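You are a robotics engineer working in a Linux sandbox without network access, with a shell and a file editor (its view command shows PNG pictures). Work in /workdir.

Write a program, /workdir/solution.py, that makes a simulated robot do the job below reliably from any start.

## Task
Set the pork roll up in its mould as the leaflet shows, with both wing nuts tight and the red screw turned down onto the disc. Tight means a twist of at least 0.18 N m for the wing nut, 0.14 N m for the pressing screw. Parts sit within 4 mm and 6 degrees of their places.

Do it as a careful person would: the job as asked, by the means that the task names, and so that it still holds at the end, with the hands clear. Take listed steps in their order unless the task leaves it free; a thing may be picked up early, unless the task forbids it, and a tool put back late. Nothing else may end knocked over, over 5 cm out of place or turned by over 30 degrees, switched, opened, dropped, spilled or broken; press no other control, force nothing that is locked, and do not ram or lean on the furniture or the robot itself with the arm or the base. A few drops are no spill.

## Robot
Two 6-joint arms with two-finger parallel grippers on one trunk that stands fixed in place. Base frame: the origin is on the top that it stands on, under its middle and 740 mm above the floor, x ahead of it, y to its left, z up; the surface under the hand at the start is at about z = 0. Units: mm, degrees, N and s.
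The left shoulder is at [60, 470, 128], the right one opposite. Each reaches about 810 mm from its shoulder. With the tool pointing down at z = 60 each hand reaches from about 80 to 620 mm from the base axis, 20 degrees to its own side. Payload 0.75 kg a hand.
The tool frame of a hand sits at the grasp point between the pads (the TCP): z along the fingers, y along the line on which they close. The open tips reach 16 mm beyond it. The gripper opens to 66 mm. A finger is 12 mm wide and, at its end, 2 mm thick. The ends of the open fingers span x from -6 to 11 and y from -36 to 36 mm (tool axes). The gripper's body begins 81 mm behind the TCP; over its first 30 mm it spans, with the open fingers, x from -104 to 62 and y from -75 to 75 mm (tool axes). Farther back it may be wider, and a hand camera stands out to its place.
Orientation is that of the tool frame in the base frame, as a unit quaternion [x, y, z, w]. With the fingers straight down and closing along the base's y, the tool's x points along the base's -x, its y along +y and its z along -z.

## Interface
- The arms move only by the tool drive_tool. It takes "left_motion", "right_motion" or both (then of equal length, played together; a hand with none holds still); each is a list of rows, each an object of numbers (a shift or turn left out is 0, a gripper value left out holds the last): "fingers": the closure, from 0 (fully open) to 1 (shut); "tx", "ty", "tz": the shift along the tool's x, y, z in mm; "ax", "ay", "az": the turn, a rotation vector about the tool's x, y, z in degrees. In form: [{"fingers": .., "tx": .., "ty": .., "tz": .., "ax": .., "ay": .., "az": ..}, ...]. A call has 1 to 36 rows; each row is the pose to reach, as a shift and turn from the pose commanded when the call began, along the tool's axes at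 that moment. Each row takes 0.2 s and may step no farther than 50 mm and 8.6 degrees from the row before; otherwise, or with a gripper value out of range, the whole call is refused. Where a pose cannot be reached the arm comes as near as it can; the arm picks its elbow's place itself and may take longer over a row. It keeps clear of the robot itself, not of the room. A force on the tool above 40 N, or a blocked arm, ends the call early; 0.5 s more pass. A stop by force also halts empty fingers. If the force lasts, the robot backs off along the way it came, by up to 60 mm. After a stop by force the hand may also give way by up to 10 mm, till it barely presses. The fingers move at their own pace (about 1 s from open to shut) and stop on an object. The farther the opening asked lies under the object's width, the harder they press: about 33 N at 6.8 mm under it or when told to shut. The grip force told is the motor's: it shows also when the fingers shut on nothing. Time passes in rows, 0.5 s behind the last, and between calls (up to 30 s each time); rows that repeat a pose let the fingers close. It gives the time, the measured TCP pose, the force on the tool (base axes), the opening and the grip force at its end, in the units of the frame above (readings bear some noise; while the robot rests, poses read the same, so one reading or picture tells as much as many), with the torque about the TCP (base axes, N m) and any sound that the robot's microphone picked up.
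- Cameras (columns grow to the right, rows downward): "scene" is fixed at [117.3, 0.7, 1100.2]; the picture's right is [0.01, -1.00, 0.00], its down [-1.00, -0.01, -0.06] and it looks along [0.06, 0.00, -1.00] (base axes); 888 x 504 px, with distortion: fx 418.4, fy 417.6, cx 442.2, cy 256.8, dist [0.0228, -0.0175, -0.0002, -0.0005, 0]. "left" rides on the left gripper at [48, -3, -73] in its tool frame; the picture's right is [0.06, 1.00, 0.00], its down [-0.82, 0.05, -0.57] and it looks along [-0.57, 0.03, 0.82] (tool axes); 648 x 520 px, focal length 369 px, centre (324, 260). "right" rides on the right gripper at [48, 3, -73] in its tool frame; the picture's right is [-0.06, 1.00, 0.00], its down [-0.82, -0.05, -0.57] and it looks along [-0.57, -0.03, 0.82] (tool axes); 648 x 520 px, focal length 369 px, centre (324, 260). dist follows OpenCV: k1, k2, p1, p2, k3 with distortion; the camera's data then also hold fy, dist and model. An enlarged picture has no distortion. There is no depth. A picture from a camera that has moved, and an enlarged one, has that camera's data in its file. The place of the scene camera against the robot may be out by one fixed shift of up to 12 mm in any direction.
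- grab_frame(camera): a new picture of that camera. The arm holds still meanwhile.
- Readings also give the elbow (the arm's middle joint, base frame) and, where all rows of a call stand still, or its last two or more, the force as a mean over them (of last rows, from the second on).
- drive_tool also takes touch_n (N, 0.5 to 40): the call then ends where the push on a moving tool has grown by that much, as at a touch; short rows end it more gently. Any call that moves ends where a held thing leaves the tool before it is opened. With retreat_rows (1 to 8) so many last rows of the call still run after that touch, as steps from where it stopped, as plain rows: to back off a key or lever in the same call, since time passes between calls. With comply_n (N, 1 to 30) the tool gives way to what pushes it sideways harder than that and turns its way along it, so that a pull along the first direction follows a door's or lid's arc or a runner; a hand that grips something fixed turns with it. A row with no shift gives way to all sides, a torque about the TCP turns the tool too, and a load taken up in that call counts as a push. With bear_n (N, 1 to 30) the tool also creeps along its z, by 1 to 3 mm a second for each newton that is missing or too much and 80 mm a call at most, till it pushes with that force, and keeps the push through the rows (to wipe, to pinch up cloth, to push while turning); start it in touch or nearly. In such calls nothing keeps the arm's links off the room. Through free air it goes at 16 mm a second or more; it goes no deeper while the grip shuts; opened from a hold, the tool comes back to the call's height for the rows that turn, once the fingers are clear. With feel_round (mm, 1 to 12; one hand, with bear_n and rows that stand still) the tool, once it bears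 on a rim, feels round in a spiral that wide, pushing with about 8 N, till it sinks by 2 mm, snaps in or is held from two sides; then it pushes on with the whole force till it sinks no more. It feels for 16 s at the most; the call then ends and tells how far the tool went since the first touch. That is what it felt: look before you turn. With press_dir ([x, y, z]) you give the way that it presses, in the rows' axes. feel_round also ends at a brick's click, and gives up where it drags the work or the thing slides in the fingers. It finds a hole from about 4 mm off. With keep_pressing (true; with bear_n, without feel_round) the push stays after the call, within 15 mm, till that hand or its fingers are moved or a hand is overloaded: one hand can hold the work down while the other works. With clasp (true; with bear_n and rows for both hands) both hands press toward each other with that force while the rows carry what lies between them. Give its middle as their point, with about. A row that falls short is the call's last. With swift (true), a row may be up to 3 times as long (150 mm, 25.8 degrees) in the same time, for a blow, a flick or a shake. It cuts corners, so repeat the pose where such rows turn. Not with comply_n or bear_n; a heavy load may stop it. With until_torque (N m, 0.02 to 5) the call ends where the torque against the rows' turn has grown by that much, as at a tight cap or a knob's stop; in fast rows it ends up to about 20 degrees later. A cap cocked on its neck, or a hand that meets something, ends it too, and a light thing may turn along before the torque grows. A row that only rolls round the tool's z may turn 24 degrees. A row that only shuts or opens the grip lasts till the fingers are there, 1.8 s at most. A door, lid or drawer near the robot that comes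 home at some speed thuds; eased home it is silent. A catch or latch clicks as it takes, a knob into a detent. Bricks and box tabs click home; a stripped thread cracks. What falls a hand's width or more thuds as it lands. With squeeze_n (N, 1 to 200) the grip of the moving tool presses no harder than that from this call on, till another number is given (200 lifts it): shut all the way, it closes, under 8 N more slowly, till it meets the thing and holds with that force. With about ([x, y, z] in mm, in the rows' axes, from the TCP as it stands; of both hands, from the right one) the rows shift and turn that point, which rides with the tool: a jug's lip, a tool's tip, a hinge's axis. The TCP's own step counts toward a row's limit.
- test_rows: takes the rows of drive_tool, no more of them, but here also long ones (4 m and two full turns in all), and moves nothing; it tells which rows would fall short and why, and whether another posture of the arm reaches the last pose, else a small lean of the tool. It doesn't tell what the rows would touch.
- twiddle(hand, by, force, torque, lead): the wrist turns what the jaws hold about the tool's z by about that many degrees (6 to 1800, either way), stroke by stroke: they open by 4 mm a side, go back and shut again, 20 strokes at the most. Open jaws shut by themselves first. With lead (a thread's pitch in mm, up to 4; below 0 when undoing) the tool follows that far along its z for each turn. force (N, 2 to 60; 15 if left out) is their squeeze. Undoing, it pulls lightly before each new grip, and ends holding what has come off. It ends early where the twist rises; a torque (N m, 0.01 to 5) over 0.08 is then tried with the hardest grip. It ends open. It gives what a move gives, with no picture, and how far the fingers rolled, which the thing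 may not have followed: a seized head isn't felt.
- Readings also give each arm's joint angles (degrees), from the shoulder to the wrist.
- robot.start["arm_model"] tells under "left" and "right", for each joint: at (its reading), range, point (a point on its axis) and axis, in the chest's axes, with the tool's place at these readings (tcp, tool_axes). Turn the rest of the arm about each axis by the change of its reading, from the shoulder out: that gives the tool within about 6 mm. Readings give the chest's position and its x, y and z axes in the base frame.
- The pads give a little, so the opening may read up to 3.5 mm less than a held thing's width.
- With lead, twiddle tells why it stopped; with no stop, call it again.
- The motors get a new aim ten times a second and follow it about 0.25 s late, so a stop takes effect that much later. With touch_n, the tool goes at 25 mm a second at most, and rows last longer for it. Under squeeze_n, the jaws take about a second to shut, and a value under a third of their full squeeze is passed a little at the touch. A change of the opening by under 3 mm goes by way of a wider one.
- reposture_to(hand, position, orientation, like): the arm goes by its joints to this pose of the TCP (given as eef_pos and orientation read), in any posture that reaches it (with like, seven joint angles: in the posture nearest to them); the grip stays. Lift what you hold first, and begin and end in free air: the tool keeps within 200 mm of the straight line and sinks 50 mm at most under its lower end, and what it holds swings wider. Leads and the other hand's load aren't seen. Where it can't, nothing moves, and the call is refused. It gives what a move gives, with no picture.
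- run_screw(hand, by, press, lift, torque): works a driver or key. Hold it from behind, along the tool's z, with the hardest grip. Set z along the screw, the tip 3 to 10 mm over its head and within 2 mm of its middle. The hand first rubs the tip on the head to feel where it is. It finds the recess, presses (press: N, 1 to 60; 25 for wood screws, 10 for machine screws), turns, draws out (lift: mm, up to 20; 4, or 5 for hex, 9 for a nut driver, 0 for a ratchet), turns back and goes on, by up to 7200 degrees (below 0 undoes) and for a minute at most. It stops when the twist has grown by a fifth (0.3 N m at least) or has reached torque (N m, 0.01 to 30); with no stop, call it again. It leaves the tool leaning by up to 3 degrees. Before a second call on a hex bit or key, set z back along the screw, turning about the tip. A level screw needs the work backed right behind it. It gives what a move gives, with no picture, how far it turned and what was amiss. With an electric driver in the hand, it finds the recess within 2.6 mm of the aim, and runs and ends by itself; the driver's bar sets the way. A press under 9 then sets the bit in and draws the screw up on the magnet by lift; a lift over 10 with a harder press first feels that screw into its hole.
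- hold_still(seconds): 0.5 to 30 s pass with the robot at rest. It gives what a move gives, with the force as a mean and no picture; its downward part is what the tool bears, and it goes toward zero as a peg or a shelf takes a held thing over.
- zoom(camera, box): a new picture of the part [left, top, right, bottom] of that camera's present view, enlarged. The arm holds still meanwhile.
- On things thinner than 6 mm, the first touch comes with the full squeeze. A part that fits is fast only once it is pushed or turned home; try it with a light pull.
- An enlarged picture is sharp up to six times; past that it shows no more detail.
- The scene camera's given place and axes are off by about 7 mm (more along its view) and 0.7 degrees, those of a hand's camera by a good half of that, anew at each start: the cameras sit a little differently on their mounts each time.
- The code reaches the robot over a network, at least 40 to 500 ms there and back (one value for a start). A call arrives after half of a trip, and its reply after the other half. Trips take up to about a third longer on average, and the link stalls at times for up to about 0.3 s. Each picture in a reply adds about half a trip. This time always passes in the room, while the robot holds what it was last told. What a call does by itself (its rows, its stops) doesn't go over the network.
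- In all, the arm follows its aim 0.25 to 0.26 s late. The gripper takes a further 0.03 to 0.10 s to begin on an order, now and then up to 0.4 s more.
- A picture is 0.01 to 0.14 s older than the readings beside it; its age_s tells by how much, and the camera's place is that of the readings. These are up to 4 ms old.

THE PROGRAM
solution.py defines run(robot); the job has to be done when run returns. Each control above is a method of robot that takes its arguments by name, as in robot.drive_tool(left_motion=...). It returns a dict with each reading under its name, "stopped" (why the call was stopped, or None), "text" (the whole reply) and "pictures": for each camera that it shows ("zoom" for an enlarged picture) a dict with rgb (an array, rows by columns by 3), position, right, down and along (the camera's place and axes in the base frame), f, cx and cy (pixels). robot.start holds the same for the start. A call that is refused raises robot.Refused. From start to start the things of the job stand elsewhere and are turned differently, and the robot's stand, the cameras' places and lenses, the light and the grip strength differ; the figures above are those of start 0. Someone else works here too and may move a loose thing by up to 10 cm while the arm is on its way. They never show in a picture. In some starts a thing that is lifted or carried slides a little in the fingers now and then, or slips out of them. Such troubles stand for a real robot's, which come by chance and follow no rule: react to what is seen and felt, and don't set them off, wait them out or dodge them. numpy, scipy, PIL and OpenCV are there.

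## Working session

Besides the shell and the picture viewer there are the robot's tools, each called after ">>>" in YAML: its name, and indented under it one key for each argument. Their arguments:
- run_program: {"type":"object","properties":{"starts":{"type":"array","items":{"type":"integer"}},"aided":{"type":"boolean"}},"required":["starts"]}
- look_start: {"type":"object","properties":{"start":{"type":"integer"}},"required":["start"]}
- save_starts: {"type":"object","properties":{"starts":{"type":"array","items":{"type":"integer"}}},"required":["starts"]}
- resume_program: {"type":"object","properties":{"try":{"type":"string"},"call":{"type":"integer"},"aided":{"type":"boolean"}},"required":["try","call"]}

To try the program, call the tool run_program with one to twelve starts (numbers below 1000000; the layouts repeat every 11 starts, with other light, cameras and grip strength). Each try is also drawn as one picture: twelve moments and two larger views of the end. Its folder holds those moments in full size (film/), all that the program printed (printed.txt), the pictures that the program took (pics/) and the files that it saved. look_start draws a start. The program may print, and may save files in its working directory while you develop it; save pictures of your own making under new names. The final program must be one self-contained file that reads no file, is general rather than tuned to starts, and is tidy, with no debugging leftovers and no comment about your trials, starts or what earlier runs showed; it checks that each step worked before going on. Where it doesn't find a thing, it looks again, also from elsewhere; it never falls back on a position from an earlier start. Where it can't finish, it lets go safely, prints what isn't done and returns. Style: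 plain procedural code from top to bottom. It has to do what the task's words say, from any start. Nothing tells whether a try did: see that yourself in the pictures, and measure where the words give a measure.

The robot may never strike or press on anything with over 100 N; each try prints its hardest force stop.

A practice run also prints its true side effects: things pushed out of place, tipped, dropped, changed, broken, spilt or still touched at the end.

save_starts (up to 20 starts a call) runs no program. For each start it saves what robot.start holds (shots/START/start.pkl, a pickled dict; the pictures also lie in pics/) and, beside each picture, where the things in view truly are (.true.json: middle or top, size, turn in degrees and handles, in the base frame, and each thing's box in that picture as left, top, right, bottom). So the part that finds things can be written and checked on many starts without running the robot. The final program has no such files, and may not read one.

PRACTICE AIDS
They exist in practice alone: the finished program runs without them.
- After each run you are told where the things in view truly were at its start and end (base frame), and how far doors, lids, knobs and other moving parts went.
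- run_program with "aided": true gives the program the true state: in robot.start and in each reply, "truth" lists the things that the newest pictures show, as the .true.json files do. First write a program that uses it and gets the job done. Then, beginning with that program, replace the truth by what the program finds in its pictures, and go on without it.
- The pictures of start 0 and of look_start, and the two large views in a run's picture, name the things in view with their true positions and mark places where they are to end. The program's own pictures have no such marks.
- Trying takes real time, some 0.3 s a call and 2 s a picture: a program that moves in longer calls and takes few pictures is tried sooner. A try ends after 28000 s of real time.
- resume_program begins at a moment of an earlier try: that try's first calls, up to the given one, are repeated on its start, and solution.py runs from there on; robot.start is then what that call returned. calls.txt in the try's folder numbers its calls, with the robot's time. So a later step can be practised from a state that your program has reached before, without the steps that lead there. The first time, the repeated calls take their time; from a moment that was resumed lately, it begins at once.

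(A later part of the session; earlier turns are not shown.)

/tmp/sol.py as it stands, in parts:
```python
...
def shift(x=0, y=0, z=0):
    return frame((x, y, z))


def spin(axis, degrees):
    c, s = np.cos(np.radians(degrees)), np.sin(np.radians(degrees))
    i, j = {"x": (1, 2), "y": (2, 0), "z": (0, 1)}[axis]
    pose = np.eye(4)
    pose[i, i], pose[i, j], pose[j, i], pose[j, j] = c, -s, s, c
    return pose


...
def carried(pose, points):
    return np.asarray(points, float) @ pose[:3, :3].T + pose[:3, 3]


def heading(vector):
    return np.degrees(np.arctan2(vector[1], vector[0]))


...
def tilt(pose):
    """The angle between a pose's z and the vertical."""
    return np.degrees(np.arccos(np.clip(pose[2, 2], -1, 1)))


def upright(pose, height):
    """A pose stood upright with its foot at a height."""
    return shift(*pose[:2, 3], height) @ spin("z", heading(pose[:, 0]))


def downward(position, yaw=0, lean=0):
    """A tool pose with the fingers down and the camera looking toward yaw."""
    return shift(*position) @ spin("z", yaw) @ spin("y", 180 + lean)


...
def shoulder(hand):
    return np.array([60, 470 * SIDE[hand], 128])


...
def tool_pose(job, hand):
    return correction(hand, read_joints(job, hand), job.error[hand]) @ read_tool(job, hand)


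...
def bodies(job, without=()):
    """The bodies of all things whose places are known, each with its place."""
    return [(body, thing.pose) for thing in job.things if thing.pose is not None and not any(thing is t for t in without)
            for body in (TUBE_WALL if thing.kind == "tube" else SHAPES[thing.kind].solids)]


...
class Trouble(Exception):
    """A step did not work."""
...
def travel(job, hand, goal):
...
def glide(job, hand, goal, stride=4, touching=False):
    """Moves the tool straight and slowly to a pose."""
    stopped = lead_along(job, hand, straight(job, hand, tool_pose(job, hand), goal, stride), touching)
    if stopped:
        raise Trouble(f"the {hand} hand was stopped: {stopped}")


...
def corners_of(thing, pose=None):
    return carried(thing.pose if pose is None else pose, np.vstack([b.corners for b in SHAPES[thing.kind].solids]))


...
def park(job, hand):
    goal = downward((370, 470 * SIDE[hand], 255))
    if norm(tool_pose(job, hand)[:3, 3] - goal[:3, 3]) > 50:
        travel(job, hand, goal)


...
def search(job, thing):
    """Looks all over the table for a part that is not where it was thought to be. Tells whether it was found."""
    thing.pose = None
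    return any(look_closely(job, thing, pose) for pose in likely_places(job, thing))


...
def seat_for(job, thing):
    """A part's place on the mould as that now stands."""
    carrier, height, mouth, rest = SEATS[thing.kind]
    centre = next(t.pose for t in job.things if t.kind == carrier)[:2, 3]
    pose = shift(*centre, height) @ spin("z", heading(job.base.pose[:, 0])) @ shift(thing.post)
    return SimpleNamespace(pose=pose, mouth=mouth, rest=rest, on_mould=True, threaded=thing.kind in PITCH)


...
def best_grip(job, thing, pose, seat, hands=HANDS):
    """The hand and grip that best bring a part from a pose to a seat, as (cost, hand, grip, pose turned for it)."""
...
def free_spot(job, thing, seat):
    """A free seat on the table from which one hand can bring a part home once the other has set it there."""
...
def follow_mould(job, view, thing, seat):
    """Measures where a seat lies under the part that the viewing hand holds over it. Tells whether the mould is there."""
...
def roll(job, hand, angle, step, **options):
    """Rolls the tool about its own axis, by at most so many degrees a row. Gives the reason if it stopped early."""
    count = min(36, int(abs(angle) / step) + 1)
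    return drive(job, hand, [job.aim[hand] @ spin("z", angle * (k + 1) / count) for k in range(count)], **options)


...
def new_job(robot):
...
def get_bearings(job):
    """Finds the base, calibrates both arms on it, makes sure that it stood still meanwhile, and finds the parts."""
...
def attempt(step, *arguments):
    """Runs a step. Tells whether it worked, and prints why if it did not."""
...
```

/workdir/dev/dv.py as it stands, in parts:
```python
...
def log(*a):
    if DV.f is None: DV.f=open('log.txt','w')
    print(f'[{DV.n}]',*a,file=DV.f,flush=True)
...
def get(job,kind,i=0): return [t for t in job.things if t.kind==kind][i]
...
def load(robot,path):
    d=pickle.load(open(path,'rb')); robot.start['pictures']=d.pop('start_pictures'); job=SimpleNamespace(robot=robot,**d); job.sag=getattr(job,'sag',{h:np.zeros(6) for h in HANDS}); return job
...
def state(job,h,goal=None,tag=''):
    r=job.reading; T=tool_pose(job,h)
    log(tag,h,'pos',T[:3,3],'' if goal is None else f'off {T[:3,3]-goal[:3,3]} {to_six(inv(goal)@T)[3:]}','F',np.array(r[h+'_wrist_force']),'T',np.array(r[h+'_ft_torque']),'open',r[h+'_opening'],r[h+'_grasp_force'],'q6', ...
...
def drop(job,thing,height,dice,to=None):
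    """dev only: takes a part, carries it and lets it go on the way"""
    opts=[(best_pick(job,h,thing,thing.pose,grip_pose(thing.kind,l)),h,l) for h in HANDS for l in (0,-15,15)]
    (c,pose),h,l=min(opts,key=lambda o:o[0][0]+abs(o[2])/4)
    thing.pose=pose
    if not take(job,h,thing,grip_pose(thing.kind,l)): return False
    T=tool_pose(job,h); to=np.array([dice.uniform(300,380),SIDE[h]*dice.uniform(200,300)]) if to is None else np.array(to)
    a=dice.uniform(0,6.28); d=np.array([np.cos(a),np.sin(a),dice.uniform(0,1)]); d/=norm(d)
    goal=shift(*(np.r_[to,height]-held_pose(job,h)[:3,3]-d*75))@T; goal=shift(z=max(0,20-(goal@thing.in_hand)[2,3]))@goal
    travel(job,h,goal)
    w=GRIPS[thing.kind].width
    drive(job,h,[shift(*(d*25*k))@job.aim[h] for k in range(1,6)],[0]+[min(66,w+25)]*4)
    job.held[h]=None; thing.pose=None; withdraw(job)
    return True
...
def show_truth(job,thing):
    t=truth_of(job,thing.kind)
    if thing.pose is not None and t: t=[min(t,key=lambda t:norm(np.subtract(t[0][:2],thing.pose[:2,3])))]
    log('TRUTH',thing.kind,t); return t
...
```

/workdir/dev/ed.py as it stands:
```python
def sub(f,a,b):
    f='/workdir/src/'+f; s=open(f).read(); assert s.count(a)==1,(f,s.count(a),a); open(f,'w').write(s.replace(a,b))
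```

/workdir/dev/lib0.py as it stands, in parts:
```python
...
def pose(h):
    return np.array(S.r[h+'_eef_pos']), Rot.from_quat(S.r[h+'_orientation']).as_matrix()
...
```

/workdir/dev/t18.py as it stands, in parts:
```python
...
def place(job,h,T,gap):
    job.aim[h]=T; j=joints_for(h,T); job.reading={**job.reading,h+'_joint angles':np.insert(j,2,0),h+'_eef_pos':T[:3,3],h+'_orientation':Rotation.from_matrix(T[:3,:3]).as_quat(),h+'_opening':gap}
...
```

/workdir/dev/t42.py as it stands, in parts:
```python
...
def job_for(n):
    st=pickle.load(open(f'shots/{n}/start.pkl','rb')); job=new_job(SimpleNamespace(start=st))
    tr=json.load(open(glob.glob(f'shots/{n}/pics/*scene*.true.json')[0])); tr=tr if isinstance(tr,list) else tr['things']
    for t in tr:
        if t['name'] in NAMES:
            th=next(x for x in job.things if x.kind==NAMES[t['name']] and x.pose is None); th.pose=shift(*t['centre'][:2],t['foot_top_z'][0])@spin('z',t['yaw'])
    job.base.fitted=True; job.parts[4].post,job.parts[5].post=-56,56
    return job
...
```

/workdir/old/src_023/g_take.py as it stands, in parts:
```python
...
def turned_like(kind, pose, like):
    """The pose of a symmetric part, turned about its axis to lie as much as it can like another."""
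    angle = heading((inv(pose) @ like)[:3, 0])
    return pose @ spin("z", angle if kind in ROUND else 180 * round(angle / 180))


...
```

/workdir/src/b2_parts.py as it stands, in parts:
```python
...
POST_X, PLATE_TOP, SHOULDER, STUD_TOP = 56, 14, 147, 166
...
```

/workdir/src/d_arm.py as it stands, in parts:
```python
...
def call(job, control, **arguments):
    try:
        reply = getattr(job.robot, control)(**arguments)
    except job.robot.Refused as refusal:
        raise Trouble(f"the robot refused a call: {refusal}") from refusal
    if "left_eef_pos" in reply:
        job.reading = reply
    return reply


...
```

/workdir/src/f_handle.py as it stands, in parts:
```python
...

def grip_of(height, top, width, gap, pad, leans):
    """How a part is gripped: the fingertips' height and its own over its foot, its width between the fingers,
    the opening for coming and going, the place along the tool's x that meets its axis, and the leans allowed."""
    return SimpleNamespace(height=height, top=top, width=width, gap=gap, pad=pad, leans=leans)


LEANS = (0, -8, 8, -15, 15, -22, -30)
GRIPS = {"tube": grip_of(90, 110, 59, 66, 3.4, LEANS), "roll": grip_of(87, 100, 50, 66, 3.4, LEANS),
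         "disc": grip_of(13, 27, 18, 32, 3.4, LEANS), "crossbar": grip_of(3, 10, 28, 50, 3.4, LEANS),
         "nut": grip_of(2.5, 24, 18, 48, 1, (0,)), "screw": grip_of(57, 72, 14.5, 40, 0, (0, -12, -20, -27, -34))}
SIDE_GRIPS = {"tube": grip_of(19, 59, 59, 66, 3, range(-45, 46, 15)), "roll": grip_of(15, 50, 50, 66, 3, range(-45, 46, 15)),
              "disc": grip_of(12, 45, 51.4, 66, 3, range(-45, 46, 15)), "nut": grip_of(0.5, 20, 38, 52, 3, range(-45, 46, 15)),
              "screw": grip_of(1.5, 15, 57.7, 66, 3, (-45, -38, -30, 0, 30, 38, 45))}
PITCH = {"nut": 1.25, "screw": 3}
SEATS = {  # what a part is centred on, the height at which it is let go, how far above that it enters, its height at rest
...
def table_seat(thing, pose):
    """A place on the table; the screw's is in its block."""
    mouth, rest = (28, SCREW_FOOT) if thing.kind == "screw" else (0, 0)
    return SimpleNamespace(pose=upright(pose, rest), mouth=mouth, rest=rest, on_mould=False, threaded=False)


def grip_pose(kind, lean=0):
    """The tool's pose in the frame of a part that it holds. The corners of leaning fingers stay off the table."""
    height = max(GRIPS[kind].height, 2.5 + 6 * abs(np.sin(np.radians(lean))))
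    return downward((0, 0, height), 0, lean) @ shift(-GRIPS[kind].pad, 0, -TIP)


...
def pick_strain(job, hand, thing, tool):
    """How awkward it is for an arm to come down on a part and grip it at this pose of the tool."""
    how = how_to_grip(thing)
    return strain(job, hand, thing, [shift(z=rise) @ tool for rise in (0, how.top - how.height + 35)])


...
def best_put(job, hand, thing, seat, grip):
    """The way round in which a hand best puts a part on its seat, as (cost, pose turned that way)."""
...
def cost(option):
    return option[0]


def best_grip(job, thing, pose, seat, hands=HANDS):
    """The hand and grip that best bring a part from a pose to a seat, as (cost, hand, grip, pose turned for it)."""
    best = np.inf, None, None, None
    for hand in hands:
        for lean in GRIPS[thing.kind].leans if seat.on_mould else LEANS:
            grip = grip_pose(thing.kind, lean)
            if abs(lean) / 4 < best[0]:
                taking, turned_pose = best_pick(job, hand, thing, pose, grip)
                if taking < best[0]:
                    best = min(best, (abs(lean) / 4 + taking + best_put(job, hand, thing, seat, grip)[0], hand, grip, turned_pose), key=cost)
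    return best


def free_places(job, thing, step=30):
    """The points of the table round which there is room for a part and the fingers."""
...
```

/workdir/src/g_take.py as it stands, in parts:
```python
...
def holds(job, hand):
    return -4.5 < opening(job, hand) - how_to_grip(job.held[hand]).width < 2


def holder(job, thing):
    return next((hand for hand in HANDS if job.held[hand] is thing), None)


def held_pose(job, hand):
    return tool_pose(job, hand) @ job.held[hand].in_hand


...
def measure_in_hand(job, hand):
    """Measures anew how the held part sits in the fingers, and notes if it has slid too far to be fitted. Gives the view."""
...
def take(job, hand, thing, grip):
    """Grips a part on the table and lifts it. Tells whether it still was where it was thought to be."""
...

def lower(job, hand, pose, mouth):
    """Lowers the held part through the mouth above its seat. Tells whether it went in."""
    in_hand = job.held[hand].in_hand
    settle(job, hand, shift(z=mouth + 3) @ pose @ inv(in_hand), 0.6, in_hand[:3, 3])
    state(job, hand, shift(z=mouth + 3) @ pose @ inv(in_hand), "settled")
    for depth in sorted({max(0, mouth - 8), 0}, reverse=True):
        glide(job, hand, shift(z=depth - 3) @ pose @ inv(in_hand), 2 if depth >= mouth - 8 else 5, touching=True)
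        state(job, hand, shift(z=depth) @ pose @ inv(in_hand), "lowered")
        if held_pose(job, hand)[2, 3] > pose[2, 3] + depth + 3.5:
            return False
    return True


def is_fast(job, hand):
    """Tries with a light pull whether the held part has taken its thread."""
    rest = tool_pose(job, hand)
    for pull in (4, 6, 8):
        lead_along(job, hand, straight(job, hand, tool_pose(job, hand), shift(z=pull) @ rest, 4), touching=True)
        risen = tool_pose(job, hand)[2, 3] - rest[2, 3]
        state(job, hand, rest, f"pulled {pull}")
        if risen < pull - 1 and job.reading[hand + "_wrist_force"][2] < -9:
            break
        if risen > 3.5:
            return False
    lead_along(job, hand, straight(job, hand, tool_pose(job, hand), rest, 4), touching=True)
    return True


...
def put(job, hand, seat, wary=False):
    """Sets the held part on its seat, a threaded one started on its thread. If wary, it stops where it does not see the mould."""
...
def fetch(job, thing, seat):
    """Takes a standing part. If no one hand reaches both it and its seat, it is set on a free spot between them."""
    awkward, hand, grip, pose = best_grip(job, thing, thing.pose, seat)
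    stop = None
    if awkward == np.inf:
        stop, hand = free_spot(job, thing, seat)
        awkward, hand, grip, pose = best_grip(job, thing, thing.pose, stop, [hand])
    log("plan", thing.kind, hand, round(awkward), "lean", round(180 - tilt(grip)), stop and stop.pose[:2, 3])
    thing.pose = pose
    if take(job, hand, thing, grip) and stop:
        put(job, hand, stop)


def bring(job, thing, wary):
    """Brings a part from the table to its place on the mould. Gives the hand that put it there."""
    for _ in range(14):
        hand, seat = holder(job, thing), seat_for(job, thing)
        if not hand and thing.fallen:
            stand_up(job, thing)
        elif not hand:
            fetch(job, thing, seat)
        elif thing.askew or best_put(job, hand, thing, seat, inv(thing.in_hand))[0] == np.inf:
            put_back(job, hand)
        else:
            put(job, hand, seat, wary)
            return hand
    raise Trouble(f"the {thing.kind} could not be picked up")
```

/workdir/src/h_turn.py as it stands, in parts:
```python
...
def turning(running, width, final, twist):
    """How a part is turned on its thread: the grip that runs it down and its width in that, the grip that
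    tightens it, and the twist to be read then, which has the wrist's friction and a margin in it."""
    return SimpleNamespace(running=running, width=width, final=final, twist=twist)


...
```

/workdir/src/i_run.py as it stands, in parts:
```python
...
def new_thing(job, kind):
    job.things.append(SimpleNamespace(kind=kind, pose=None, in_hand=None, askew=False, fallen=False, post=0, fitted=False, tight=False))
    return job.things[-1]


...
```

```bash
cd /workdir; cat dev/t42.py; grep -h "measure" runs/03[4-9]*/log.txt runs/042*/log.txt | awk '{for(i=1;i<=NF;i++) if($i=="share" && $(i+1)<0.5) print}' | cut -c1-150 | head -20; grep "measure" runs/0[2-4]*/log.txt | python3 -c "
import sys,re
for l in sys.stdin:
    m=re.search(r'share ([\d.]+) (\d+) moved \[([^\]]*)\]',l)
    if m:
        mv=[float(x) for x in m[3].split()]
        if max(map(abs,mv[:2]))>20 or float(m[1])<.4: print(re.sub(' +',' ',l)[:150].strip())
" | head -50
```

```text
import sys; sys.path.insert(0,'/workdir/dev')
import dv
from dv import *
import json
def job_for(n):
    st=pickle.load(open(f'shots/{n}/start.pkl','rb')); job=new_job(SimpleNamespace(start=st))
    tr=json.load(open(glob.glob(f'shots/{n}/pics/*scene*.true.json')[0])); tr=tr if isinstance(tr,list) else tr['things']
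    for t in tr:
        if t['name'] in NAMES:
            th=next(x for x in job.things if x.kind==NAMES[t['name']] and x.pose is None); th.pose=shift(*t['centre'][:2],t['foot_top_z'][0])@spin('z',t['yaw'])
    job.base.fitted=True; job.parts[4].post,job.parts[5].post=-56,56
    return job
if __name__=='__main__':
  B0=list(BOUNDS)
  for n in range(11):
    line=[]
    for R in (None,float(sys.argv[1])):
        BOUNDS[:]=B0+([(solid(turned([(R,0),(R,130),(R-30,175)],sides=16)),shift(60,y)) for y in (-470,470)] if R else [])
        job=job_for(n)
        if any(t.pose is None for t in job.things): print(n,'missing'); break
        row=[]
        for th in job.parts:
            seat=seat_for(job,th); c,h,g,p=best_grip(job,th,th.pose,seat)
            row.append('inf' if c==np.inf else '%s%d/%d'%(h[0],c,round(180-tilt(g)))); th.pose=upright(seat.pose,seat.rest); th.fitted=True
        line.append(' '.join(row))
    print(n,' || '.join(line))
[46] measure tube view 46 share 0.05 206 moved [-1.15  2.23 -0.    0.   -0.    0.  ] at [346.84 163.14  -0.05] tilt 0.00
[48] measure tube view 48 share 0.00 206 moved [ 0.53 -0.62  0.    0.    0.   -0.  ] at [352.09 153.4   -0.13] tilt 0.00
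[188] measure nut view 188 share 0.00 68 moved [-0.  0.  0.  0.  0.  0.] at [316.7  -90.2   -0.01] tilt 0.00
runs/020_start0/log.txt:[46] measure tube view 46 share 0.81 216 moved [ 75.69 -36.17 0.07 0. 0.02 45. ] at [395.22 52.78 0.13] tilt 0.02
runs/020_start2/log.txt:[155] measure nut view 155 share 0.00 68 moved [0. 0. 0. 0. 0. 0.] at [ 247.63 -280.71 0. ] tilt 0.00
runs/023_start3/log.txt:[45] measure tube view 45 share 0.03 239 moved [ 1.21 -0.69 0. 0. 0. -0. ] at [126.84 138.27 0.52] tilt 0.02
runs/023_start3/log.txt:[48] measure tube view 48 share 0.09 220 moved [ 1.83 -3.96 -0. 0. 0. 0. ] at [123.85 136.82 0.51] tilt 0.02
runs/028_start20/log.txt:[104] measure disc view 104 share 0.98 95 moved [25.95 47. 0.04 0. -0. 45. ] at [271.88 336.7 0.28] tilt 0.00
runs/028_start20/log.txt:[107] measure disc view 107 share 0.94 134 moved [21.03 18.29 0.18 -0. -0. 30. ] at [299.24 342.03 0.46] tilt 0.01
runs/028_start21/log.txt:[98] measure disc view 98 share 0.86 162 moved [ 2.21 -38.04 0.53 -0. 0. 15. ] at [289.92 384.87 0.53] tilt 0.00
runs/028_start3/log.txt:[165] measure disc view 165 share 0.96 71 moved [ 59.08 -36.37 -0.27 -0. -0. 45. ] at [342.96 88.68 0.06] tilt 0.00
runs/028_start5/log.txt:[154] measure crossbar view 154 share 0.00 124 moved [ 0. -0. 0. -0. -0. -0.] at [ 153.62 -191.55 -0.31] tilt 0.00
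runs/028_start5/log.txt:[641] measure screw view 641 share 0.16 62 moved [ 0.01 -0.21 -0. 0. -0. 2.72] at [ 277.13 -402.41 8.03] tilt 0.00
runs/028_start5/log.txt:[648] measure screw view 648 share 0.13 68 moved [-0.03 0.88 0. -0. -0. 1.59] at [ 276.55 -403.36 8.03] tilt 0.00
runs/028_start5/log.txt:[655] measure screw view 655 share 0.16 62 moved [-0.01 0.5 0. -0. -0. 1.29] at [ 276.81 -403.03 8.04] tilt 0.00
runs/028_start5/log.txt:[662] measure screw view 662 share 0.16 62 moved [-0. 0.17 -0. -0. -0. 2.15] at [ 276.84 -402.68 8.03] tilt 0.00
runs/028_start5/log.txt:[669] measure screw view 669 share 0.16 63 moved [-0.03 1.33 0. -0. -0. 1.55] at [ 276.37 -403.73 8.04] tilt 0.00
runs/028_start5/log.txt:[676] measure screw view 676 share 0.13 68 moved [-0. 0.08 0. -0. -0. 2.56] at [ 276.92 -402.63 8.03] tilt 0.00
runs/028_start5/log.txt:[683] measure screw view 683 share 0.16 62 moved [-0.02 0.67 0. -0. -0. 2. ] at [ 276.53 -403.11 8.03] tilt 0.00
runs/028_start5/log.txt:[690] measure screw view 690 share 0.16 61 moved [-0.03 1.08 0. -0. -0. 1.62] at [ 276.51 -403.56 8.03] tilt 0.00
runs/028_start5/log.txt:[706] measure screw view 706 share 0.17 60 moved [-0.03 1. 0. -0. -0. 1.54] at [ 276.48 -403.43 8.03] tilt 0.00
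runs/028_start5/log.txt:[713] measure screw view 713 share 0.16 61 moved [-0.03 1.12 0. -0. -0. 1.5 ] at [ 276.47 -403.56 8.04] tilt 0.00
runs/028_start5/log.txt:[720] measure screw view 720 share 0.16 62 moved [-0.02 1.04 0. -0. -0. 1.45] at [ 276.49 -403.48 8.03] tilt 0.00
runs/028_start5/log.txt:[727] measure screw view 727 share 0.15 67 moved [ 0. -0.11 -0. 0. 0. 2.98] at [ 277.02 -402.44 8.04] tilt 0.00
runs/028_start5/log.txt:[734] measure screw view 734 share 0.16 62 moved [-0.02 0.65 0. -0. -0. 1.68] at [ 276.65 -403.12 8.03] tilt 0.00
runs/028_start5/log.txt:[741] measure screw view 741 share 0.16 64 moved [-0.04 0.75 -0. -0. -0. 2.03] at [ 276.6 -403.2 8.03] tilt 0.00
runs/028_start5/log.txt:[748] measure screw view 748 share 0.14 69 moved [-0.02 0.55 0. -0. -0. 1.65] at [ 276.83 -403.12 8.04] tilt 0.00
runs/028_start5/log.txt:[755] measure screw view 755 share 0.15 62 moved [-0.02 0.6 0. -0. -0. 1.44] at [ 276.67 -403.13 8.03] tilt 0.00
runs/028_start5/log.txt:[771] measure screw view 771 share 0.16 63 moved [-0.02 0.64 0. -0. -0. 1.68] at [ 276.68 -403.15 8.03] tilt 0.00
runs/028_start5/log.txt:[778] measure screw view 778 share 0.15 68 moved [-0.03 0.82 0. -0. -0. 1.79] at [ 276.64 -403.32 8.03] tilt 0.00
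runs/028_start5/log.txt:[785] measure screw view 785 share 0.14 64 moved [-0.03 1.09 0. -0. -0. 1.45] at [ 276.4 -403.52 8.03] tilt 0.00
runs/028_start5/log.txt:[792] measure screw view 792 share 0.16 63 moved [-0.02 0.7 0. -0. -0. 1.42] at [ 276.69 -403.24 8.03] tilt 0.00
runs/028_start5/log.txt:[799] measure screw view 799 share 0.16 63 moved [-0.07 1.2 -0. -0. -0. 1.54] at [ 276.47 -403.64 8.04] tilt 0.00
runs/028_start5/log.txt:[806] measure screw view 806 share 0.16 61 moved [-0.03 1.23 0. -0. -0. 1.3 ] at [ 276.36 -403.65 8.03] tilt 0.00
runs/028_start5/log.txt:[813] measure screw view 813 share 0.17 60 moved [-0.02 0.72 0. -0. -0. 1.81] at [ 276.69 -403.24 8.04] tilt 0.00
runs/028_start5/log.txt:[820] measure screw view 820 share 0.16 62 moved [-0.03 1.16 0. -0. -0. 1.37] at [ 276.47 -403.61 8.04] tilt 0.00
runs/029_start0/log.txt:[277] measure disc view 277 share 0.94 117 moved [-51.33 -12.34 -0.01 -0.01 -0.01 30. ] at [393.89 311.26 0.36] tilt 0.01
runs/029_start0/log.txt:[281] measure crossbar view 281 share 0.15 127 moved [-0.83 0.39 0.01 0. -0. -0.86] at [331.7 -78.86 -0.19] tilt 0.00
runs/029_start1/log.txt:[96] measure nut view 96 share 0.00 67 moved [ 0. 0. 0. -0. -0. 0.] at [ 188.75 -254.19 0.01] tilt 0.00
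runs/030_start0/log.txt:[143] measure disc view 143 share 1.00 65 moved [ 40.4 -50.62 -0.23 -0. 0. 45. ] at [243.57 228.61 0.12] tilt 0.00
runs/035_start0/log.txt:[119] measure nut view 119 share 0.91 56 moved [61.17 19.56 0.01 0. -0. -5.39] at [255.66 -80.51 -0. ] tilt 0.00
runs/036_start4/log.txt:[46] measure tube view 46 share 0.05 206 moved [-1.15 2.23 -0. 0. -0. 0. ] at [346.84 163.14 -0.05] tilt 0.00
runs/039_start34/log.txt:[48] measure tube view 48 share 0.86 206 moved [ 59.14 -13.77 0.27 -0. 0.02 75. ] at [124.24 176.88 0.15] tilt 0.01
runs/039_start37/log.txt:[48] measure tube view 48 share 0.00 206 moved [ 0.53 -0.62 0. 0. 0. -0. ] at [352.09 153.4 -0.13] tilt 0.00
runs/042_start41/log.txt:[188] measure nut view 188 share 0.00 68 moved [-0. 0. 0. 0. 0. 0.] at [316.7 -90.2 -0.01] tilt 0.00
```

```bash
cd /workdir; cat > dev/t46.py <<'EOF'
import sys; sys.path.insert(0,'/workdir/dev')
from t42 import *
from collections import Counter
dice=np.random.default_rng(int(sys.argv[1])); N=int(sys.argv[2]); C=Counter(); bad=[]
def gap_ok(job,th):
    pts=np.vstack([corners_of(t) for t in [th]+([job.block] if th.kind=='screw' else [])]); h=ConvexHull(pts[:,:2]); P=pts[h.vertices,:2]
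    P=np.vstack([np.linspace(a,b,8) for a,b in zip(P,np.roll(P,1,0))]); P=np.c_[P,np.full(len(P),8)]
    for b,pl in FIXTURES+bodies(job,[th]+([job.block] if th.kind=='screw' else [])):
        if (carried(inv(pl),P)@b.planes[:,:3].T+b.planes[:,3]).max(axis=1).min()<6: return False
    return True
for n in range(11):
    job=job_for(n)
    if any(t.pose is None for t in job.things): print(n,'missing'); continue
    for th in job.parts:
        seat=seat_for(job,th); p0,b0=th.pose,job.block.pose
        for k in range(N):
            for _ in range(100):
                a=dice.uniform(0,6.283); r=dice.uniform(40,100); mv=shift(r*np.cos(a),r*np.sin(a)); th.pose=mv@p0@spin('z',dice.uniform(-25,25))
                if th.kind=='screw': job.block.pose=mv@b0
                if gap_ok(job,th): break
            if best_grip(job,th,th.pose,seat)[0]<np.inf: res='direct'
            else:
                try: free_spot(job,th,seat); res='via'
                except Trouble: res='FAIL'; print(n,th.kind,th.pose[:2,3].round(),round(heading(th.pose[:,0])),flush=True); bad.append((n,[i for i,t in enumerate(job.parts) if t is th][0],th.pose))
            C[th.kind,res]+=1
        job.block.pose=b0; th.pose=upright(seat.pose,seat.rest); th.fitted=True
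print(sorted(C.items())); pickle.dump(bad,open(f'/tmp/bad{sys.argv[1]}.pkl','wb'))
EOF
export OMP_NUM_THREADS=1 OPENBLAS_NUM_THREADS=1; (timeout 570 python3 dev/t46.py 1 3 > /tmp/o1 2>&1 & timeout 570 python3 dev/t46.py 2 3 > /tmp/o2 2>&1; wait); cat /tmp/o1 /tmp/o2
```

```text
1 nut [ 247. -216.] -83
4 crossbar [ 166. -148.] -73
4 nut [ 158. -390.] -103
6 crossbar [ 246. -187.] -81
6 crossbar [ 248. -165.] -105
7 nut [311. -24.] -112
[(('crossbar', 'FAIL'), 3), (('crossbar', 'direct'), 30), (('disc', 'direct'), 33), (('nut', 'FAIL'), 3), (('nut', 'direct'), 37), (('nut', 'via'), 26), (('roll', 'direct'), 33), (('screw', 'direct'), 33), (('tube', 'direct'), 33)]
2 nut [ 254. -239.] -106
3 crossbar [ 122. -146.] -80
8 nut [312.   2.] -62
[(('crossbar', 'FAIL'), 1), (('crossbar', 'direct'), 32), (('disc', 'direct'), 33), (('nut', 'FAIL'), 2), (('nut', 'direct'), 36), (('nut', 'via'), 28), (('roll', 'direct'), 33), (('screw', 'direct'), 31), (('screw', 'via'), 2), (('tube', 'direct'), 33)]
```

```bash
cd /workdir; grep -n "grip_pose\|how_to_grip\|free_spot\|\.fallen" src/*.py | cut -c1-170
```

```text
src/e_mfind.py:147:    thing.pose, thing.fallen, thing.fitted, thing.tight = pose, has_fallen(pose), False, False
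src/e_mfind.py:148:    if thing.kind == "screw" and not thing.fallen:
src/f_handle.py:37:def grip_pose(kind, lean=0):
src/f_handle.py:43:def how_to_grip(thing):
src/f_handle.py:44:    return (SIDE_GRIPS if thing.fallen else GRIPS)[thing.kind]
src/f_handle.py:53:    room = clearance(job, hand, postures, how_to_grip(thing).gap, [thing], alone=True)
src/f_handle.py:70:    how = how_to_grip(thing)
src/f_handle.py:102:            grip = grip_pose(thing.kind, lean)
src/f_handle.py:112:    size = max(norm(body.corners[:, :2], axis=1).max() for body in SHAPES[thing.kind].solids) + 30 * thing.fallen
src/f_handle.py:119:def free_spot(job, thing, seat):
src/g_take.py:7:    if result.share < (0.65 if thing.fallen else 0.85):
src/g_take.py:8:        matches = spot(job, view, thing, before[:2, 3] - 140, before[:2, 3] + 140, thing.fallen)
src/g_take.py:14:    return norm(corners_of(thing) - corners_of(thing, before), axis=1).max() if thing.fallen == has_fallen(before) else np.inf
src/g_take.py:18:    return -4.5 < opening(job, hand) - how_to_grip(job.held[hand]).width < 2
src/g_take.py:39:    view, form = look(job, hand), (FALLEN_SHAPES if thing.fallen or thing.kind == "disc" else SHAPES)[thing.kind]
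src/g_take.py:52:    thing.askew = result.share < 0.35 or tilt(grip_pose(thing.kind) @ thing.in_hand) > {"nut": 10, "screw": 70}.get(thing.kind, 40)
src/g_take.py:68:    how = how_to_grip(thing)
src/g_take.py:142:    thing, how, pose = job.held[hand], how_to_grip(job.held[hand]), held_pose(job, hand)
src/g_take.py:145:    thing.fitted, thing.fallen, job.held[hand] = seat.on_mould, False, None
src/g_take.py:191:    if thing.fallen:
src/g_take.py:262:        stop, hand = free_spot(job, thing, seat)
src/g_take.py:274:        if not hand and thing.fallen:
src/h_turn.py:10:           "screw": turning(grip_pose("screw"), 14.5, grip_pose("screw"), 0.2)}
src/i_run.py:51:        thing.pose, thing.fitted, thing.fallen = seat_for(job, thing).pose, True, False
```

```bash
cd /workdir; cat > /tmp/e2.py <<'EOF'
import sys; sys.path.insert(0,'/workdir/dev')
from ed import sub
sub('f_handle.py','''def grip_of(height, top, width, gap, pad, leans):
    """How a part is gripped: the fingertips' height and its own over its foot, its width between the fingers,
    the opening for coming and going, the place along the tool's x that meets its axis, and the leans allowed."""
    return SimpleNamespace(height=height, top=top, width=width, gap=gap, pad=pad, leans=leans)


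LEANS = (0, -8, 8, -15, 15, -22, -30)
''','''def grip_of(height, top, width, gap, pad, leans, place=np.eye(4)):
    """How a part is gripped: the fingertips' height and its own over its foot, its width between the fingers, the opening
    for coming and going, the spot along the tool's x that meets it, the leans allowed, and the grip's place on it."""
    return SimpleNamespace(height=height, top=top, width=width, gap=gap, pad=pad, leans=leans, place=place)


LEANS = (0, -8, 8, -15, 15, -22, 22, -30, 30)
''')
sub('f_handle.py','''PITCH = {''','''CRAMPED_GRIPS = {"nut": [grip_of(11.5, 24, 38.6, 50, 3.4, LEANS, spin("z", 90)), grip_of(2.5, 24, 18, 30, 3.4, LEANS)],
                 "crossbar": [grip_of(3, 10, 28, 40, 3.4, LEANS, shift(x)) for x in (0, 20, -20, 35, -35, 50, -50)]}
PITCH = {''')
sub('f_handle.py','''def grip_pose(kind, lean=0):
    """The tool's pose in the frame of a part that it holds. The corners of leaning fingers stay off the table."""
    height = max(GRIPS[kind].height, 2.5 + 6 * abs(np.sin(np.radians(lean))))
    return downward((0, 0, height), 0, lean) @ shift(-GRIPS[kind].pad, 0, -TIP)


def how_to_grip(thing):
    return (SIDE_GRIPS if thing.fallen else GRIPS)[thing.kind]
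''','''def grip_pose(how, lean=0):
    """The tool's pose in the frame of a part that it holds. The corners of leaning fingers stay off the table."""
    height = max(how.height, 2.5 + 6 * abs(np.sin(np.radians(lean))))
    return how.place @ downward((0, 0, height), 0, lean) @ shift(-how.pad, 0, -TIP)


def how_to_grip(thing):
    return SIDE_GRIPS[thing.kind] if thing.fallen else thing.cramped or GRIPS[thing.kind]
''')
sub('f_handle.py','''def best_grip(job, thing, pose, seat, hands=HANDS):''','''def best_grip(job, thing, pose, seat):''')
sub('f_handle.py','''    best = np.inf, None, None, None
    for hand in hands:
        for lean in GRIPS[thing.kind].leans if seat.on_mould else LEANS:
            grip = grip_pose(thing.kind, lean)
''','''    best, how = (np.inf, None, None, None), how_to_grip(thing)
    for hand in HANDS:
        for lean in how.leans if seat.on_mould else LEANS:
            grip = grip_pose(how, lean)
''')
s=open('/workdir/src/f_handle.py').read(); a=s.index('def free_spot')
open('/workdir/src/f_handle.py','w').write(s[:a]+'''def plan_relay(job, thing, seat):
    """A free seat on the table from which a part can be brought home, and the hand, grip and turned pose that take it there.

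    Where the part stands too near to others for its usual grip, it is given a cramped one.
    """
    places = sorted(free_places(job, thing), key=lambda p: sum(norm(p - shoulder(hand)[:2]) ** 4 for hand in HANDS))
    rated = ((best_grip(job, thing, stop.pose, seat)[0], stop) for stop in (table_seat(thing, shift(*p) @ spin("z", 90)) for p in places[:25]))
    stops = list(islice((option for option in rated if cost(option) < np.inf), 6))
    options = [(np.inf,)]
    for how in [None, *CRAMPED_GRIPS.get(thing.kind, ())]:
        thing.cramped = how
        for onward, stop in stops:
            awkward, *taking = best_grip(job, thing, thing.pose, stop)
            options.append((awkward + onward + (5 + abs(how.place[0, 3]) / 4 if how else 0), how, stop, *taking))
        if not how and cost(min(options, key=cost)) < np.inf:
            break
    if cost(min(options, key=cost)) == np.inf:
        raise Trouble(f"no hand can bring the {thing.kind} to its place")
    _, thing.cramped, *plan = min(options, key=cost)
    return plan


''')
sub('g_take.py','tilt(grip_pose(thing.kind) @ thing.in_hand)','tilt(grip_pose(GRIPS[thing.kind]) @ thing.in_hand)')
sub('g_take.py','''thing.fitted, thing.fallen, job.held[hand] = seat.on_mould, False, None''','''thing.fitted, thing.fallen, thing.cramped, job.held[hand] = seat.on_mould, False, None, None''')
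sub('g_take.py','''    """Takes a standing part. If no one hand reaches both it and its seat, it is set on a free spot between them."""
    awkward, hand, grip, pose = best_grip(job, thing, thing.pose, seat)
    stop = None
    if awkward == np.inf:
        stop, hand = free_spot(job, thing, seat)
        awkward, hand, grip, pose = best_grip(job, thing, thing.pose, stop, [hand])
    log("plan", thing.kind, hand, round(awkward), "lean", round(180 - tilt(grip)), stop and stop.pose[:2, 3])
''','''    """Takes a standing part. If no one grip suits both its place and its seat, it is set on a free spot first."""
    stop = thing.cramped = None
    awkward, hand, grip, pose = best_grip(job, thing, thing.pose, seat)
    if awkward == np.inf:
        stop, hand, grip, pose = plan_relay(job, thing, seat)
    log("plan", thing.kind, hand, np.round(awkward), "lean", round(180 - tilt(grip)), stop and stop.pose[:2, 3], thing.cramped and (thing.cramped.width, thing.cramped.place[0, 3]))
''')
sub('g_take.py','''        elif thing.askew or best_put''','''        elif thing.askew or thing.cramped or best_put''')
sub('h_turn.py','''turning(grip_pose("screw"), 14.5, grip_pose("screw"), 0.2)''','''turning(grip_pose(GRIPS["screw"]), 14.5, grip_pose(GRIPS["screw"]), 0.2)''')
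sub('i_run.py','askew=False, fallen=False, post=0, fitted=False, tight=False))','askew=False, cramped=None, fallen=False,\n                                      post=0, fitted=False, tight=False))')
sub('g_take.py','''        if risen < pull - 1 and job.reading[hand + "_wrist_force"][2] < -9:''','''        if job.reading[hand + "_wrist_force"][2] < (-9 if risen < pull - 1 else -12):''')
EOF
python3 /tmp/e2.py; sed -i 's/grip_pose(thing.kind,l)/grip_pose(GRIPS[thing.kind],l)/g' dev/dv.py; cat > dev/t47.py <<'EOF'
import sys; sys.path.insert(0,'/workdir/dev')
from t42 import *
bad=sum((pickle.load(open(f,'rb')) for f in sorted(glob.glob('/tmp/bad*.pkl'))),[])+[(8,4,shift(321,-34)@spin('z',-72))]
for n,i,pose in bad:
    job=job_for(n)
    for th in job.parts[:i]: seat=seat_for(job,th); th.pose=upright(seat.pose,seat.rest); th.fitted=True
    th=job.parts[i]; th.pose=pose; t=time.time()
    try: stop,h,g,p=plan_relay(job,th,seat_for(job,th)); print(n,th.kind,pose[:2,3].round(),h,'lean',round(180-tilt(g)),stop.pose[:2,3],th.cramped and (th.cramped.width,th.cramped.place[0,3]),'strain %.1f'%pick_strain(job,h,th,p@g),'%.1fs'%(time.time()-t))
    except Trouble: print(n,th.kind,pose[:2,3].round(),'FAIL',[(t.kind,t.pose[:2,3].round()) for t in job.things if t is not th and norm((t.pose-pose)[:2,3])<130],'%.1fs'%(time.time()-t))
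EOF
python3 dev/t47.py
```

```text
1 nut [ 247. -216.] right lean 0 [110. -90.] (38.6, np.float64(0.0)) strain 0.5 4.3s
4 crossbar [ 166. -148.] right lean 8 [110. 150.] (28, np.float64(-35.0)) strain 0.9 4.1s
4 nut [ 158. -390.] right lean 30 [110.  90.] None strain 8.0 3.7s
6 crossbar [ 246. -187.] right lean 0 [410. -30.] (28, np.float64(20.0)) strain 2.2 4.7s
6 crossbar [ 248. -165.] right lean 0 [410. -30.] (28, np.float64(-35.0)) strain 0.2 5.4s
7 nut [311. -24.] right lean 22 [110. -90.] (38.6, np.float64(0.0)) strain 18.6 4.1s
2 nut [ 254. -239.] right lean 0 [110.  90.] (38.6, np.float64(0.0)) strain 1.1 5.7s
3 crossbar [ 122. -146.] left lean 8 [110. 240.] (28, np.float64(-35.0)) strain 0.2 3.9s
8 nut [312.   2.] FAIL [('base', array([240.,  40.])), ('tube', array([240.,  40.])), ('roll', array([240.,  40.])), ('disc', array([240.,  40.])), ('crossbar', array([240.,  40.]))] 3.4s
8 nut [321. -34.] right lean 8 [110. -90.] (38.6, np.float64(0.0)) strain 1.8 8.4s
```

```bash
cd /workdir; cat > /tmp/e3.py <<'EOF'
import sys; sys.path.insert(0,'/workdir/dev')
from ed import sub
sub('f_handle.py','grip_of(11.5, 24, 38.6, 50, 3.4, LEANS, spin("z", 90))','grip_of(14.5, 24, 38.6, 50, 3.4, LEANS, spin("z", 90))')
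sub('g_take.py','''def lower(job, hand, pose, mouth):''','''def feel_for_studs(job, hand, pose):
    """Slides the held crossbar round in a spiral on the tops of the studs. Tells whether it has sunk onto them."""
    for step in range(14):
        x, y, _ = carried(spin("z", 65 * step), (1.5 + step / 4, 0, 0))
        glide(job, hand, shift(x, y, STUD_TOP - SHOULDER - 7) @ pose @ inv(job.held[hand].in_hand), 1.5, touching=True)
        state(job, hand, shift(z=19) @ pose @ inv(job.held[hand].in_hand), f"felt {x:.1f} {y:.1f}")
        if held_pose(job, hand)[2, 3] < STUD_TOP - 4:
            return True
    return False


def lower(job, hand, pose, mouth):''')
sub('g_take.py','''        if held_pose(job, hand)[2, 3] > pose[2, 3] + depth + 3.5:
            return False
''','''        blocked_there = held_pose(job, hand)[2, 3] > pose[2, 3] + depth + 3.5
        if blocked_there and not (depth and job.held[hand].kind == "crossbar" and feel_for_studs(job, hand, pose)):
            return False
''')
EOF
python3 /tmp/e3.py; python3 dev/t47.py | tail -3; cat > solution.py <<'EOF'
import sys; sys.path.insert(0,'/workdir/dev')
import dv
from dv import *
def run(robot):
    job=new_job(robot); get_bearings(job); dice=np.random.default_rng(int(abs(robot.start['left_eef_pos'][0])*10))
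    bar,nut=job.parts[3],job.parts[4]
    def relay(th,how,lean=None):
        for _ in range(3):
            th.cramped=None; seat=seat_for(job,th)
            P=[p for p in free_places(job,th) if 200<p[0]<400 and -330<p[1]<-100 and norm(p-th.pose[:2,3])>40]
            stop=table_seat(th,shift(*P[dice.integers(len(P))])@spin('z',90)); th.cramped=how
            old=dv.LEANS
            if lean is not None: dv.LEANS=(lean,-lean)
            c,h,g,p=best_grip(job,th,th.pose,stop); dv.LEANS=old
            if c==np.inf: continue
            log('RELAY',th.kind,how.width,how.place[0,3],lean,h,stop.pose[:2,3]); th.pose=p
            if take(job,h,th,g): put(job,h,stop); park(job,h); show_truth(job,th); log('thought',th.pose[:2,3],heading(th.pose[:,0])); return
    for th,k,lean in ((nut,0,0),(nut,0,30),(nut,1,30),(bar,3,0),(bar,6,8)):
        if not attempt(relay,th,CRAMPED_GRIPS[th.kind][k],lean): attempt(withdraw,job); search(job,th)
    seat=seat_for(job,bar)
    while not holder(job,bar): fetch(job,bar,seat)
    h=holder(job,bar)
    for k in range(8):
        c,pose=best_put(job,h,bar,seat,inv(bar.in_hand)); travel(job,h,shift(z=33)@pose@inv(bar.in_hand))
        v=measure_in_hand(job,h); follow_mould(job,v,bar,seat); seat=seat_for(job,bar)
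        pose=turned_like('crossbar',seat.pose,held_pose(job,h)); a=k*2.36; off=shift(2.7*np.cos(a),2.7*np.sin(a))
        ok=lower(job,h,off@pose@spin('z',dice.uniform(-1,1)),19); log('RESULT',off[:2,3],ok)
        glide(job,h,shift(z=pose[2,3]+31-held_pose(job,h)[2,3])@tool_pose(job,h),touching=True)
    put(job,h,seat); park(job,h)
EOF
```

```text
3 crossbar [ 122. -146.] left lean 8 [110. 240.] (28, np.float64(-35.0)) strain 0.2 4.6s
8 nut [312.   2.] right lean 8 [110. -90.] (38.6, np.float64(0.0)) strain 15.2 7.5s
8 nut [321. -34.] right lean 8 [110. -90.] (38.6, np.float64(0.0)) strain 1.8 9.9s
```

>>> run_program:
  starts: [40,47,49,44]
  aided: true

```text
start 40: the program crashed; ended at 239 s after 126 calls; force stops 0; side effects: none; picture: runs/043_start40/film.png
truly, at the start (base frame, mm): mould tube middle [183.0, 245.0, 55.0], turned -86.0 degrees; wrapped pork roll middle [135.0, 340.0, 50.0], turned -125.0 degrees; pressing disc middle [330.0, 458.0, 13.0], turned -72.0 degrees; mould crossbar middle [117.0, -96.0, 5.0], turned -82.0 degrees; wing nut middle [348.0, -41.0, 12.0], turned -98.0 degrees; wing nut middle [294.0, -255.0, 12.0], turned -79.0 degrees; pressing screw middle [167.0, -222.0, 44.0], turned -90.0 degrees; mould base middle [240.0, 40.0, 83.0], turned -90.0 degrees; screw block middle [167.0, -222.0, 18.0], turned -90.0 degrees; leaflet middle [688.0, -15.0, 133.0], turned -89.0 degrees
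truly, at the end (base frame, mm): mould tube middle [183.0, 245.0, 55.0], turned -86.0 degrees; wrapped pork roll middle [135.0, 340.0, 50.0], turned -125.0 degrees; pressing disc middle [330.0, 458.0, 13.0], turned -72.0 degrees; mould crossbar middle [117.0, -96.0, 5.0], turned -82.0 degrees; wing nut middle [376.0, -244.0, 12.0], turned -60.0 degrees; wing nut middle [294.0, -255.0, 12.0], turned -79.0 degrees; pressing screw middle [167.0, -222.0, 44.0], turned -90.0 degrees; screw block middle [167.0, -222.0, 18.0], turned -90.0 degrees; mould base middle [240.0, 40.0, 83.0], turned -90.0 degrees; leaflet middle [688.0, -15.0, 133.0], turned -89.0 degrees
Trouble: the nut is not in the fingers.
Traceback (most recent call last):
  File "solution.py", line 19, in run
    if not attempt(relay,th,CRAMPED_GRIPS[th.kind][k],lean): attempt(withdraw,job); search(job,th)
           ~~~~~~~^^^^^^^^^^^^^^^^^^^^^^^^^^^^^^^^^^^^^^^^^
  File "/workdir/src/i_run.py", line 101, in attempt
    step(*arguments)
    ~~~~^^^^^^^^^^^^
  File "solution.py", line 11, in relay
    stop=table_seat(th,shift(*P[dice.integers(len(P))])@spin('z',90)); th.cramped=how
                                ~~~~~~~~~~~~~^^^^^^^^
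  File "numpy/random/_generator.pyx", line 677, in numpy.random._generator.Generator.integers
  File "numpy/random/_bounded_integers.pyx", line 1334, in numpy.random._bounded_integers._rand_int64
ValueError: high <= 0

start 47: the program crashed; ended at 229 s after 122 calls; force stops 0; side effects: none; picture: runs/043_start47/film.png
truly, at the start (base frame, mm): mould tube middle [131.0, 139.0, 55.0], turned -92.0 degrees; wrapped pork roll middle [191.0, 346.0, 50.0], turned -76.0 degrees; pressing disc middle [329.0, 401.0, 13.0], turned -76.0 degrees; mould crossbar middle [85.0, -59.0, 5.0], turned -96.0 degrees; wing nut middle [153.0, -152.0, 12.0], turned -98.0 degrees; wing nut middle [340.0, -180.0, 12.0], turned -127.0 degrees; pressing screw middle [368.0, -357.0, 44.0], turned -57.0 degrees; mould base middle [240.0, 40.0, 83.0], turned -90.0 degrees; screw block middle [368.0, -357.0, 18.0], turned -57.0 degrees; leaflet middle [712.0, -52.0, 133.0], turned -89.0 degrees
truly, at the end (base frame, mm): mould tube middle [131.0, 139.0, 55.0], turned -92.0 degrees; wrapped pork roll middle [191.0, 346.0, 50.0], turned -76.0 degrees; pressing disc middle [329.0, 401.0, 13.0], turned -76.0 degrees; mould crossbar middle [85.0, -59.0, 5.0], turned -96.0 degrees; wing nut middle [232.0, -272.0, 12.0], turned -127.0 degrees; wing nut middle [340.0, -180.0, 12.0], turned -127.0 degrees; pressing screw middle [368.0, -357.0, 44.0], turned -57.0 degrees; screw block middle [368.0, -357.0, 18.0], turned -57.0 degrees
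Traceback (most recent call last):
  File "solution.py", line 19, in run
    if not attempt(relay,th,CRAMPED_GRIPS[th.kind][k],lean): attempt(withdraw,job); search(job,th)
           ~~~~~~~^^^^^^^^^^^^^^^^^^^^^^^^^^^^^^^^^^^^^^^^^
  File "/workdir/src/i_run.py", line 101, in attempt
    step(*arguments)
    ~~~~^^^^^^^^^^^^
  File "solution.py", line 11, in relay
    stop=table_seat(th,shift(*P[dice.integers(len(P))])@spin('z',90)); th.cramped=how
                                ~~~~~~~~~~~~~^^^^^^^^
  File "numpy/random/_generator.pyx", line 677, in numpy.random._generator.Generator.integers
  File "numpy/random/_bounded_integers.pyx", line 1334, in numpy.random._bounded_integers._rand_int64
ValueError: high <= 0

start 49: the program crashed; ended at 252 s after 121 calls; force stops 0; side effects: none; picture: runs/043_start49/film.png
truly, at the start (base frame, mm): mould tube middle [312.0, 210.0, 55.0], turned -71.0 degrees; wrapped pork roll middle [100.0, 301.0, 50.0], turned -77.0 degrees; pressing disc middle [322.0, 395.0, 13.0], turned -72.0 degrees; mould crossbar middle [162.0, -197.0, 5.0], turned -116.0 degrees; wing nut middle [330.0, -152.0, 12.0], turned -109.0 degrees; wing nut middle [365.0, -239.0, 12.0], turned -106.0 degrees; pressing screw middle [262.0, -351.0, 44.0], turned -93.0 degrees; mould base middle [240.0, 40.0, 83.0], turned -90.0 degrees; leaflet middle [676.0, -62.0, 133.0], turned -99.0 degrees; screw block middle [262.0, -351.0, 18.0], turned -93.0 degrees
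truly, at the end (base frame, mm): mould tube middle [312.0, 210.0, 55.0], turned -71.0 degrees; wrapped pork roll middle [100.0, 301.0, 50.0], turned -77.0 degrees; pressing disc middle [322.0, 395.0, 13.0], turned -72.0 degrees; mould crossbar middle [162.0, -197.0, 5.0], turned -116.0 degrees; wing nut middle [330.0, -152.0, 12.0], turned -109.0 degrees; wing nut middle [356.0, -273.0, 12.0], turned -150.0 degrees; pressing screw middle [262.0, -351.0, 44.0], turned -93.0 degrees; screw block middle [262.0, -351.0, 18.0], turned -93.0 degrees; peppercorn tin middle [755.0, 590.0, 43.0], turned -112.0 degrees
Traceback (most recent call last):
  File "solution.py", line 19, in run
    if not attempt(relay,th,CRAMPED_GRIPS[th.kind][k],lean): attempt(withdraw,job); search(job,th)
           ~~~~~~~^^^^^^^^^^^^^^^^^^^^^^^^^^^^^^^^^^^^^^^^^
  File "/workdir/src/i_run.py", line 101, in attempt
    step(*arguments)
    ~~~~^^^^^^^^^^^^
  File "solution.py", line 11, in relay
    stop=table_seat(th,shift(*P[dice.integers(len(P))])@spin('z',90)); th.cramped=how
                                ~~~~~~~~~~~~~^^^^^^^^
  File "numpy/random/_generator.pyx", line 677, in numpy.random._generator.Generator.integers
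  File "numpy/random/_bounded_integers.pyx", line 1334, in numpy.random._bounded_integers._rand_int64
ValueError: high <= 0

start 44: the program ran to its end; ended at 720 s after 356 calls; force stops 0; side effects: none; picture: runs/043_start44/film.png
truly, at the start (base frame, mm): mould tube middle [361.0, 149.0, 55.0], turned -126.0 degrees; wrapped pork roll middle [143.0, 337.0, 50.0], turned -74.0 degrees; pressing disc middle [248.0, 297.0, 13.0], turned -60.0 degrees; mould crossbar middle [333.0, -76.0, 5.0], turned -85.0 degrees; wing nut middle [251.0, -142.0, 12.0], turned -112.0 degrees; wing nut middle [162.0, -237.0, 12.0], turned -79.0 degrees; pressing screw middle [193.0, -375.0, 44.0], turned -128.0 degrees; mould base middle [240.0, 40.0, 83.0], turned -90.0 degrees; screw block middle [193.0, -375.0, 18.0], turned -128.0 degrees; leaflet middle [706.0, -51.0, 133.0], turned -91.0 degrees
truly, at the end (base frame, mm): mould tube middle [361.0, 149.0, 55.0], turned -126.0 degrees; wrapped pork roll middle [143.0, 337.0, 50.0], turned -74.0 degrees; pressing disc middle [248.0, 297.0, 13.0], turned -60.0 degrees; mould crossbar middle [239.0, 39.0, 152.0], turned 90.0 degrees; wing nut middle [229.0, -180.0, 12.0], turned 60.0 degrees; wing nut middle [162.0, -237.0, 12.0], turned -79.0 degrees; pressing screw middle [193.0, -375.0, 44.0], turned -128.0 degrees; screw block middle [193.0, -375.0, 18.0], turned -128.0 degrees
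```

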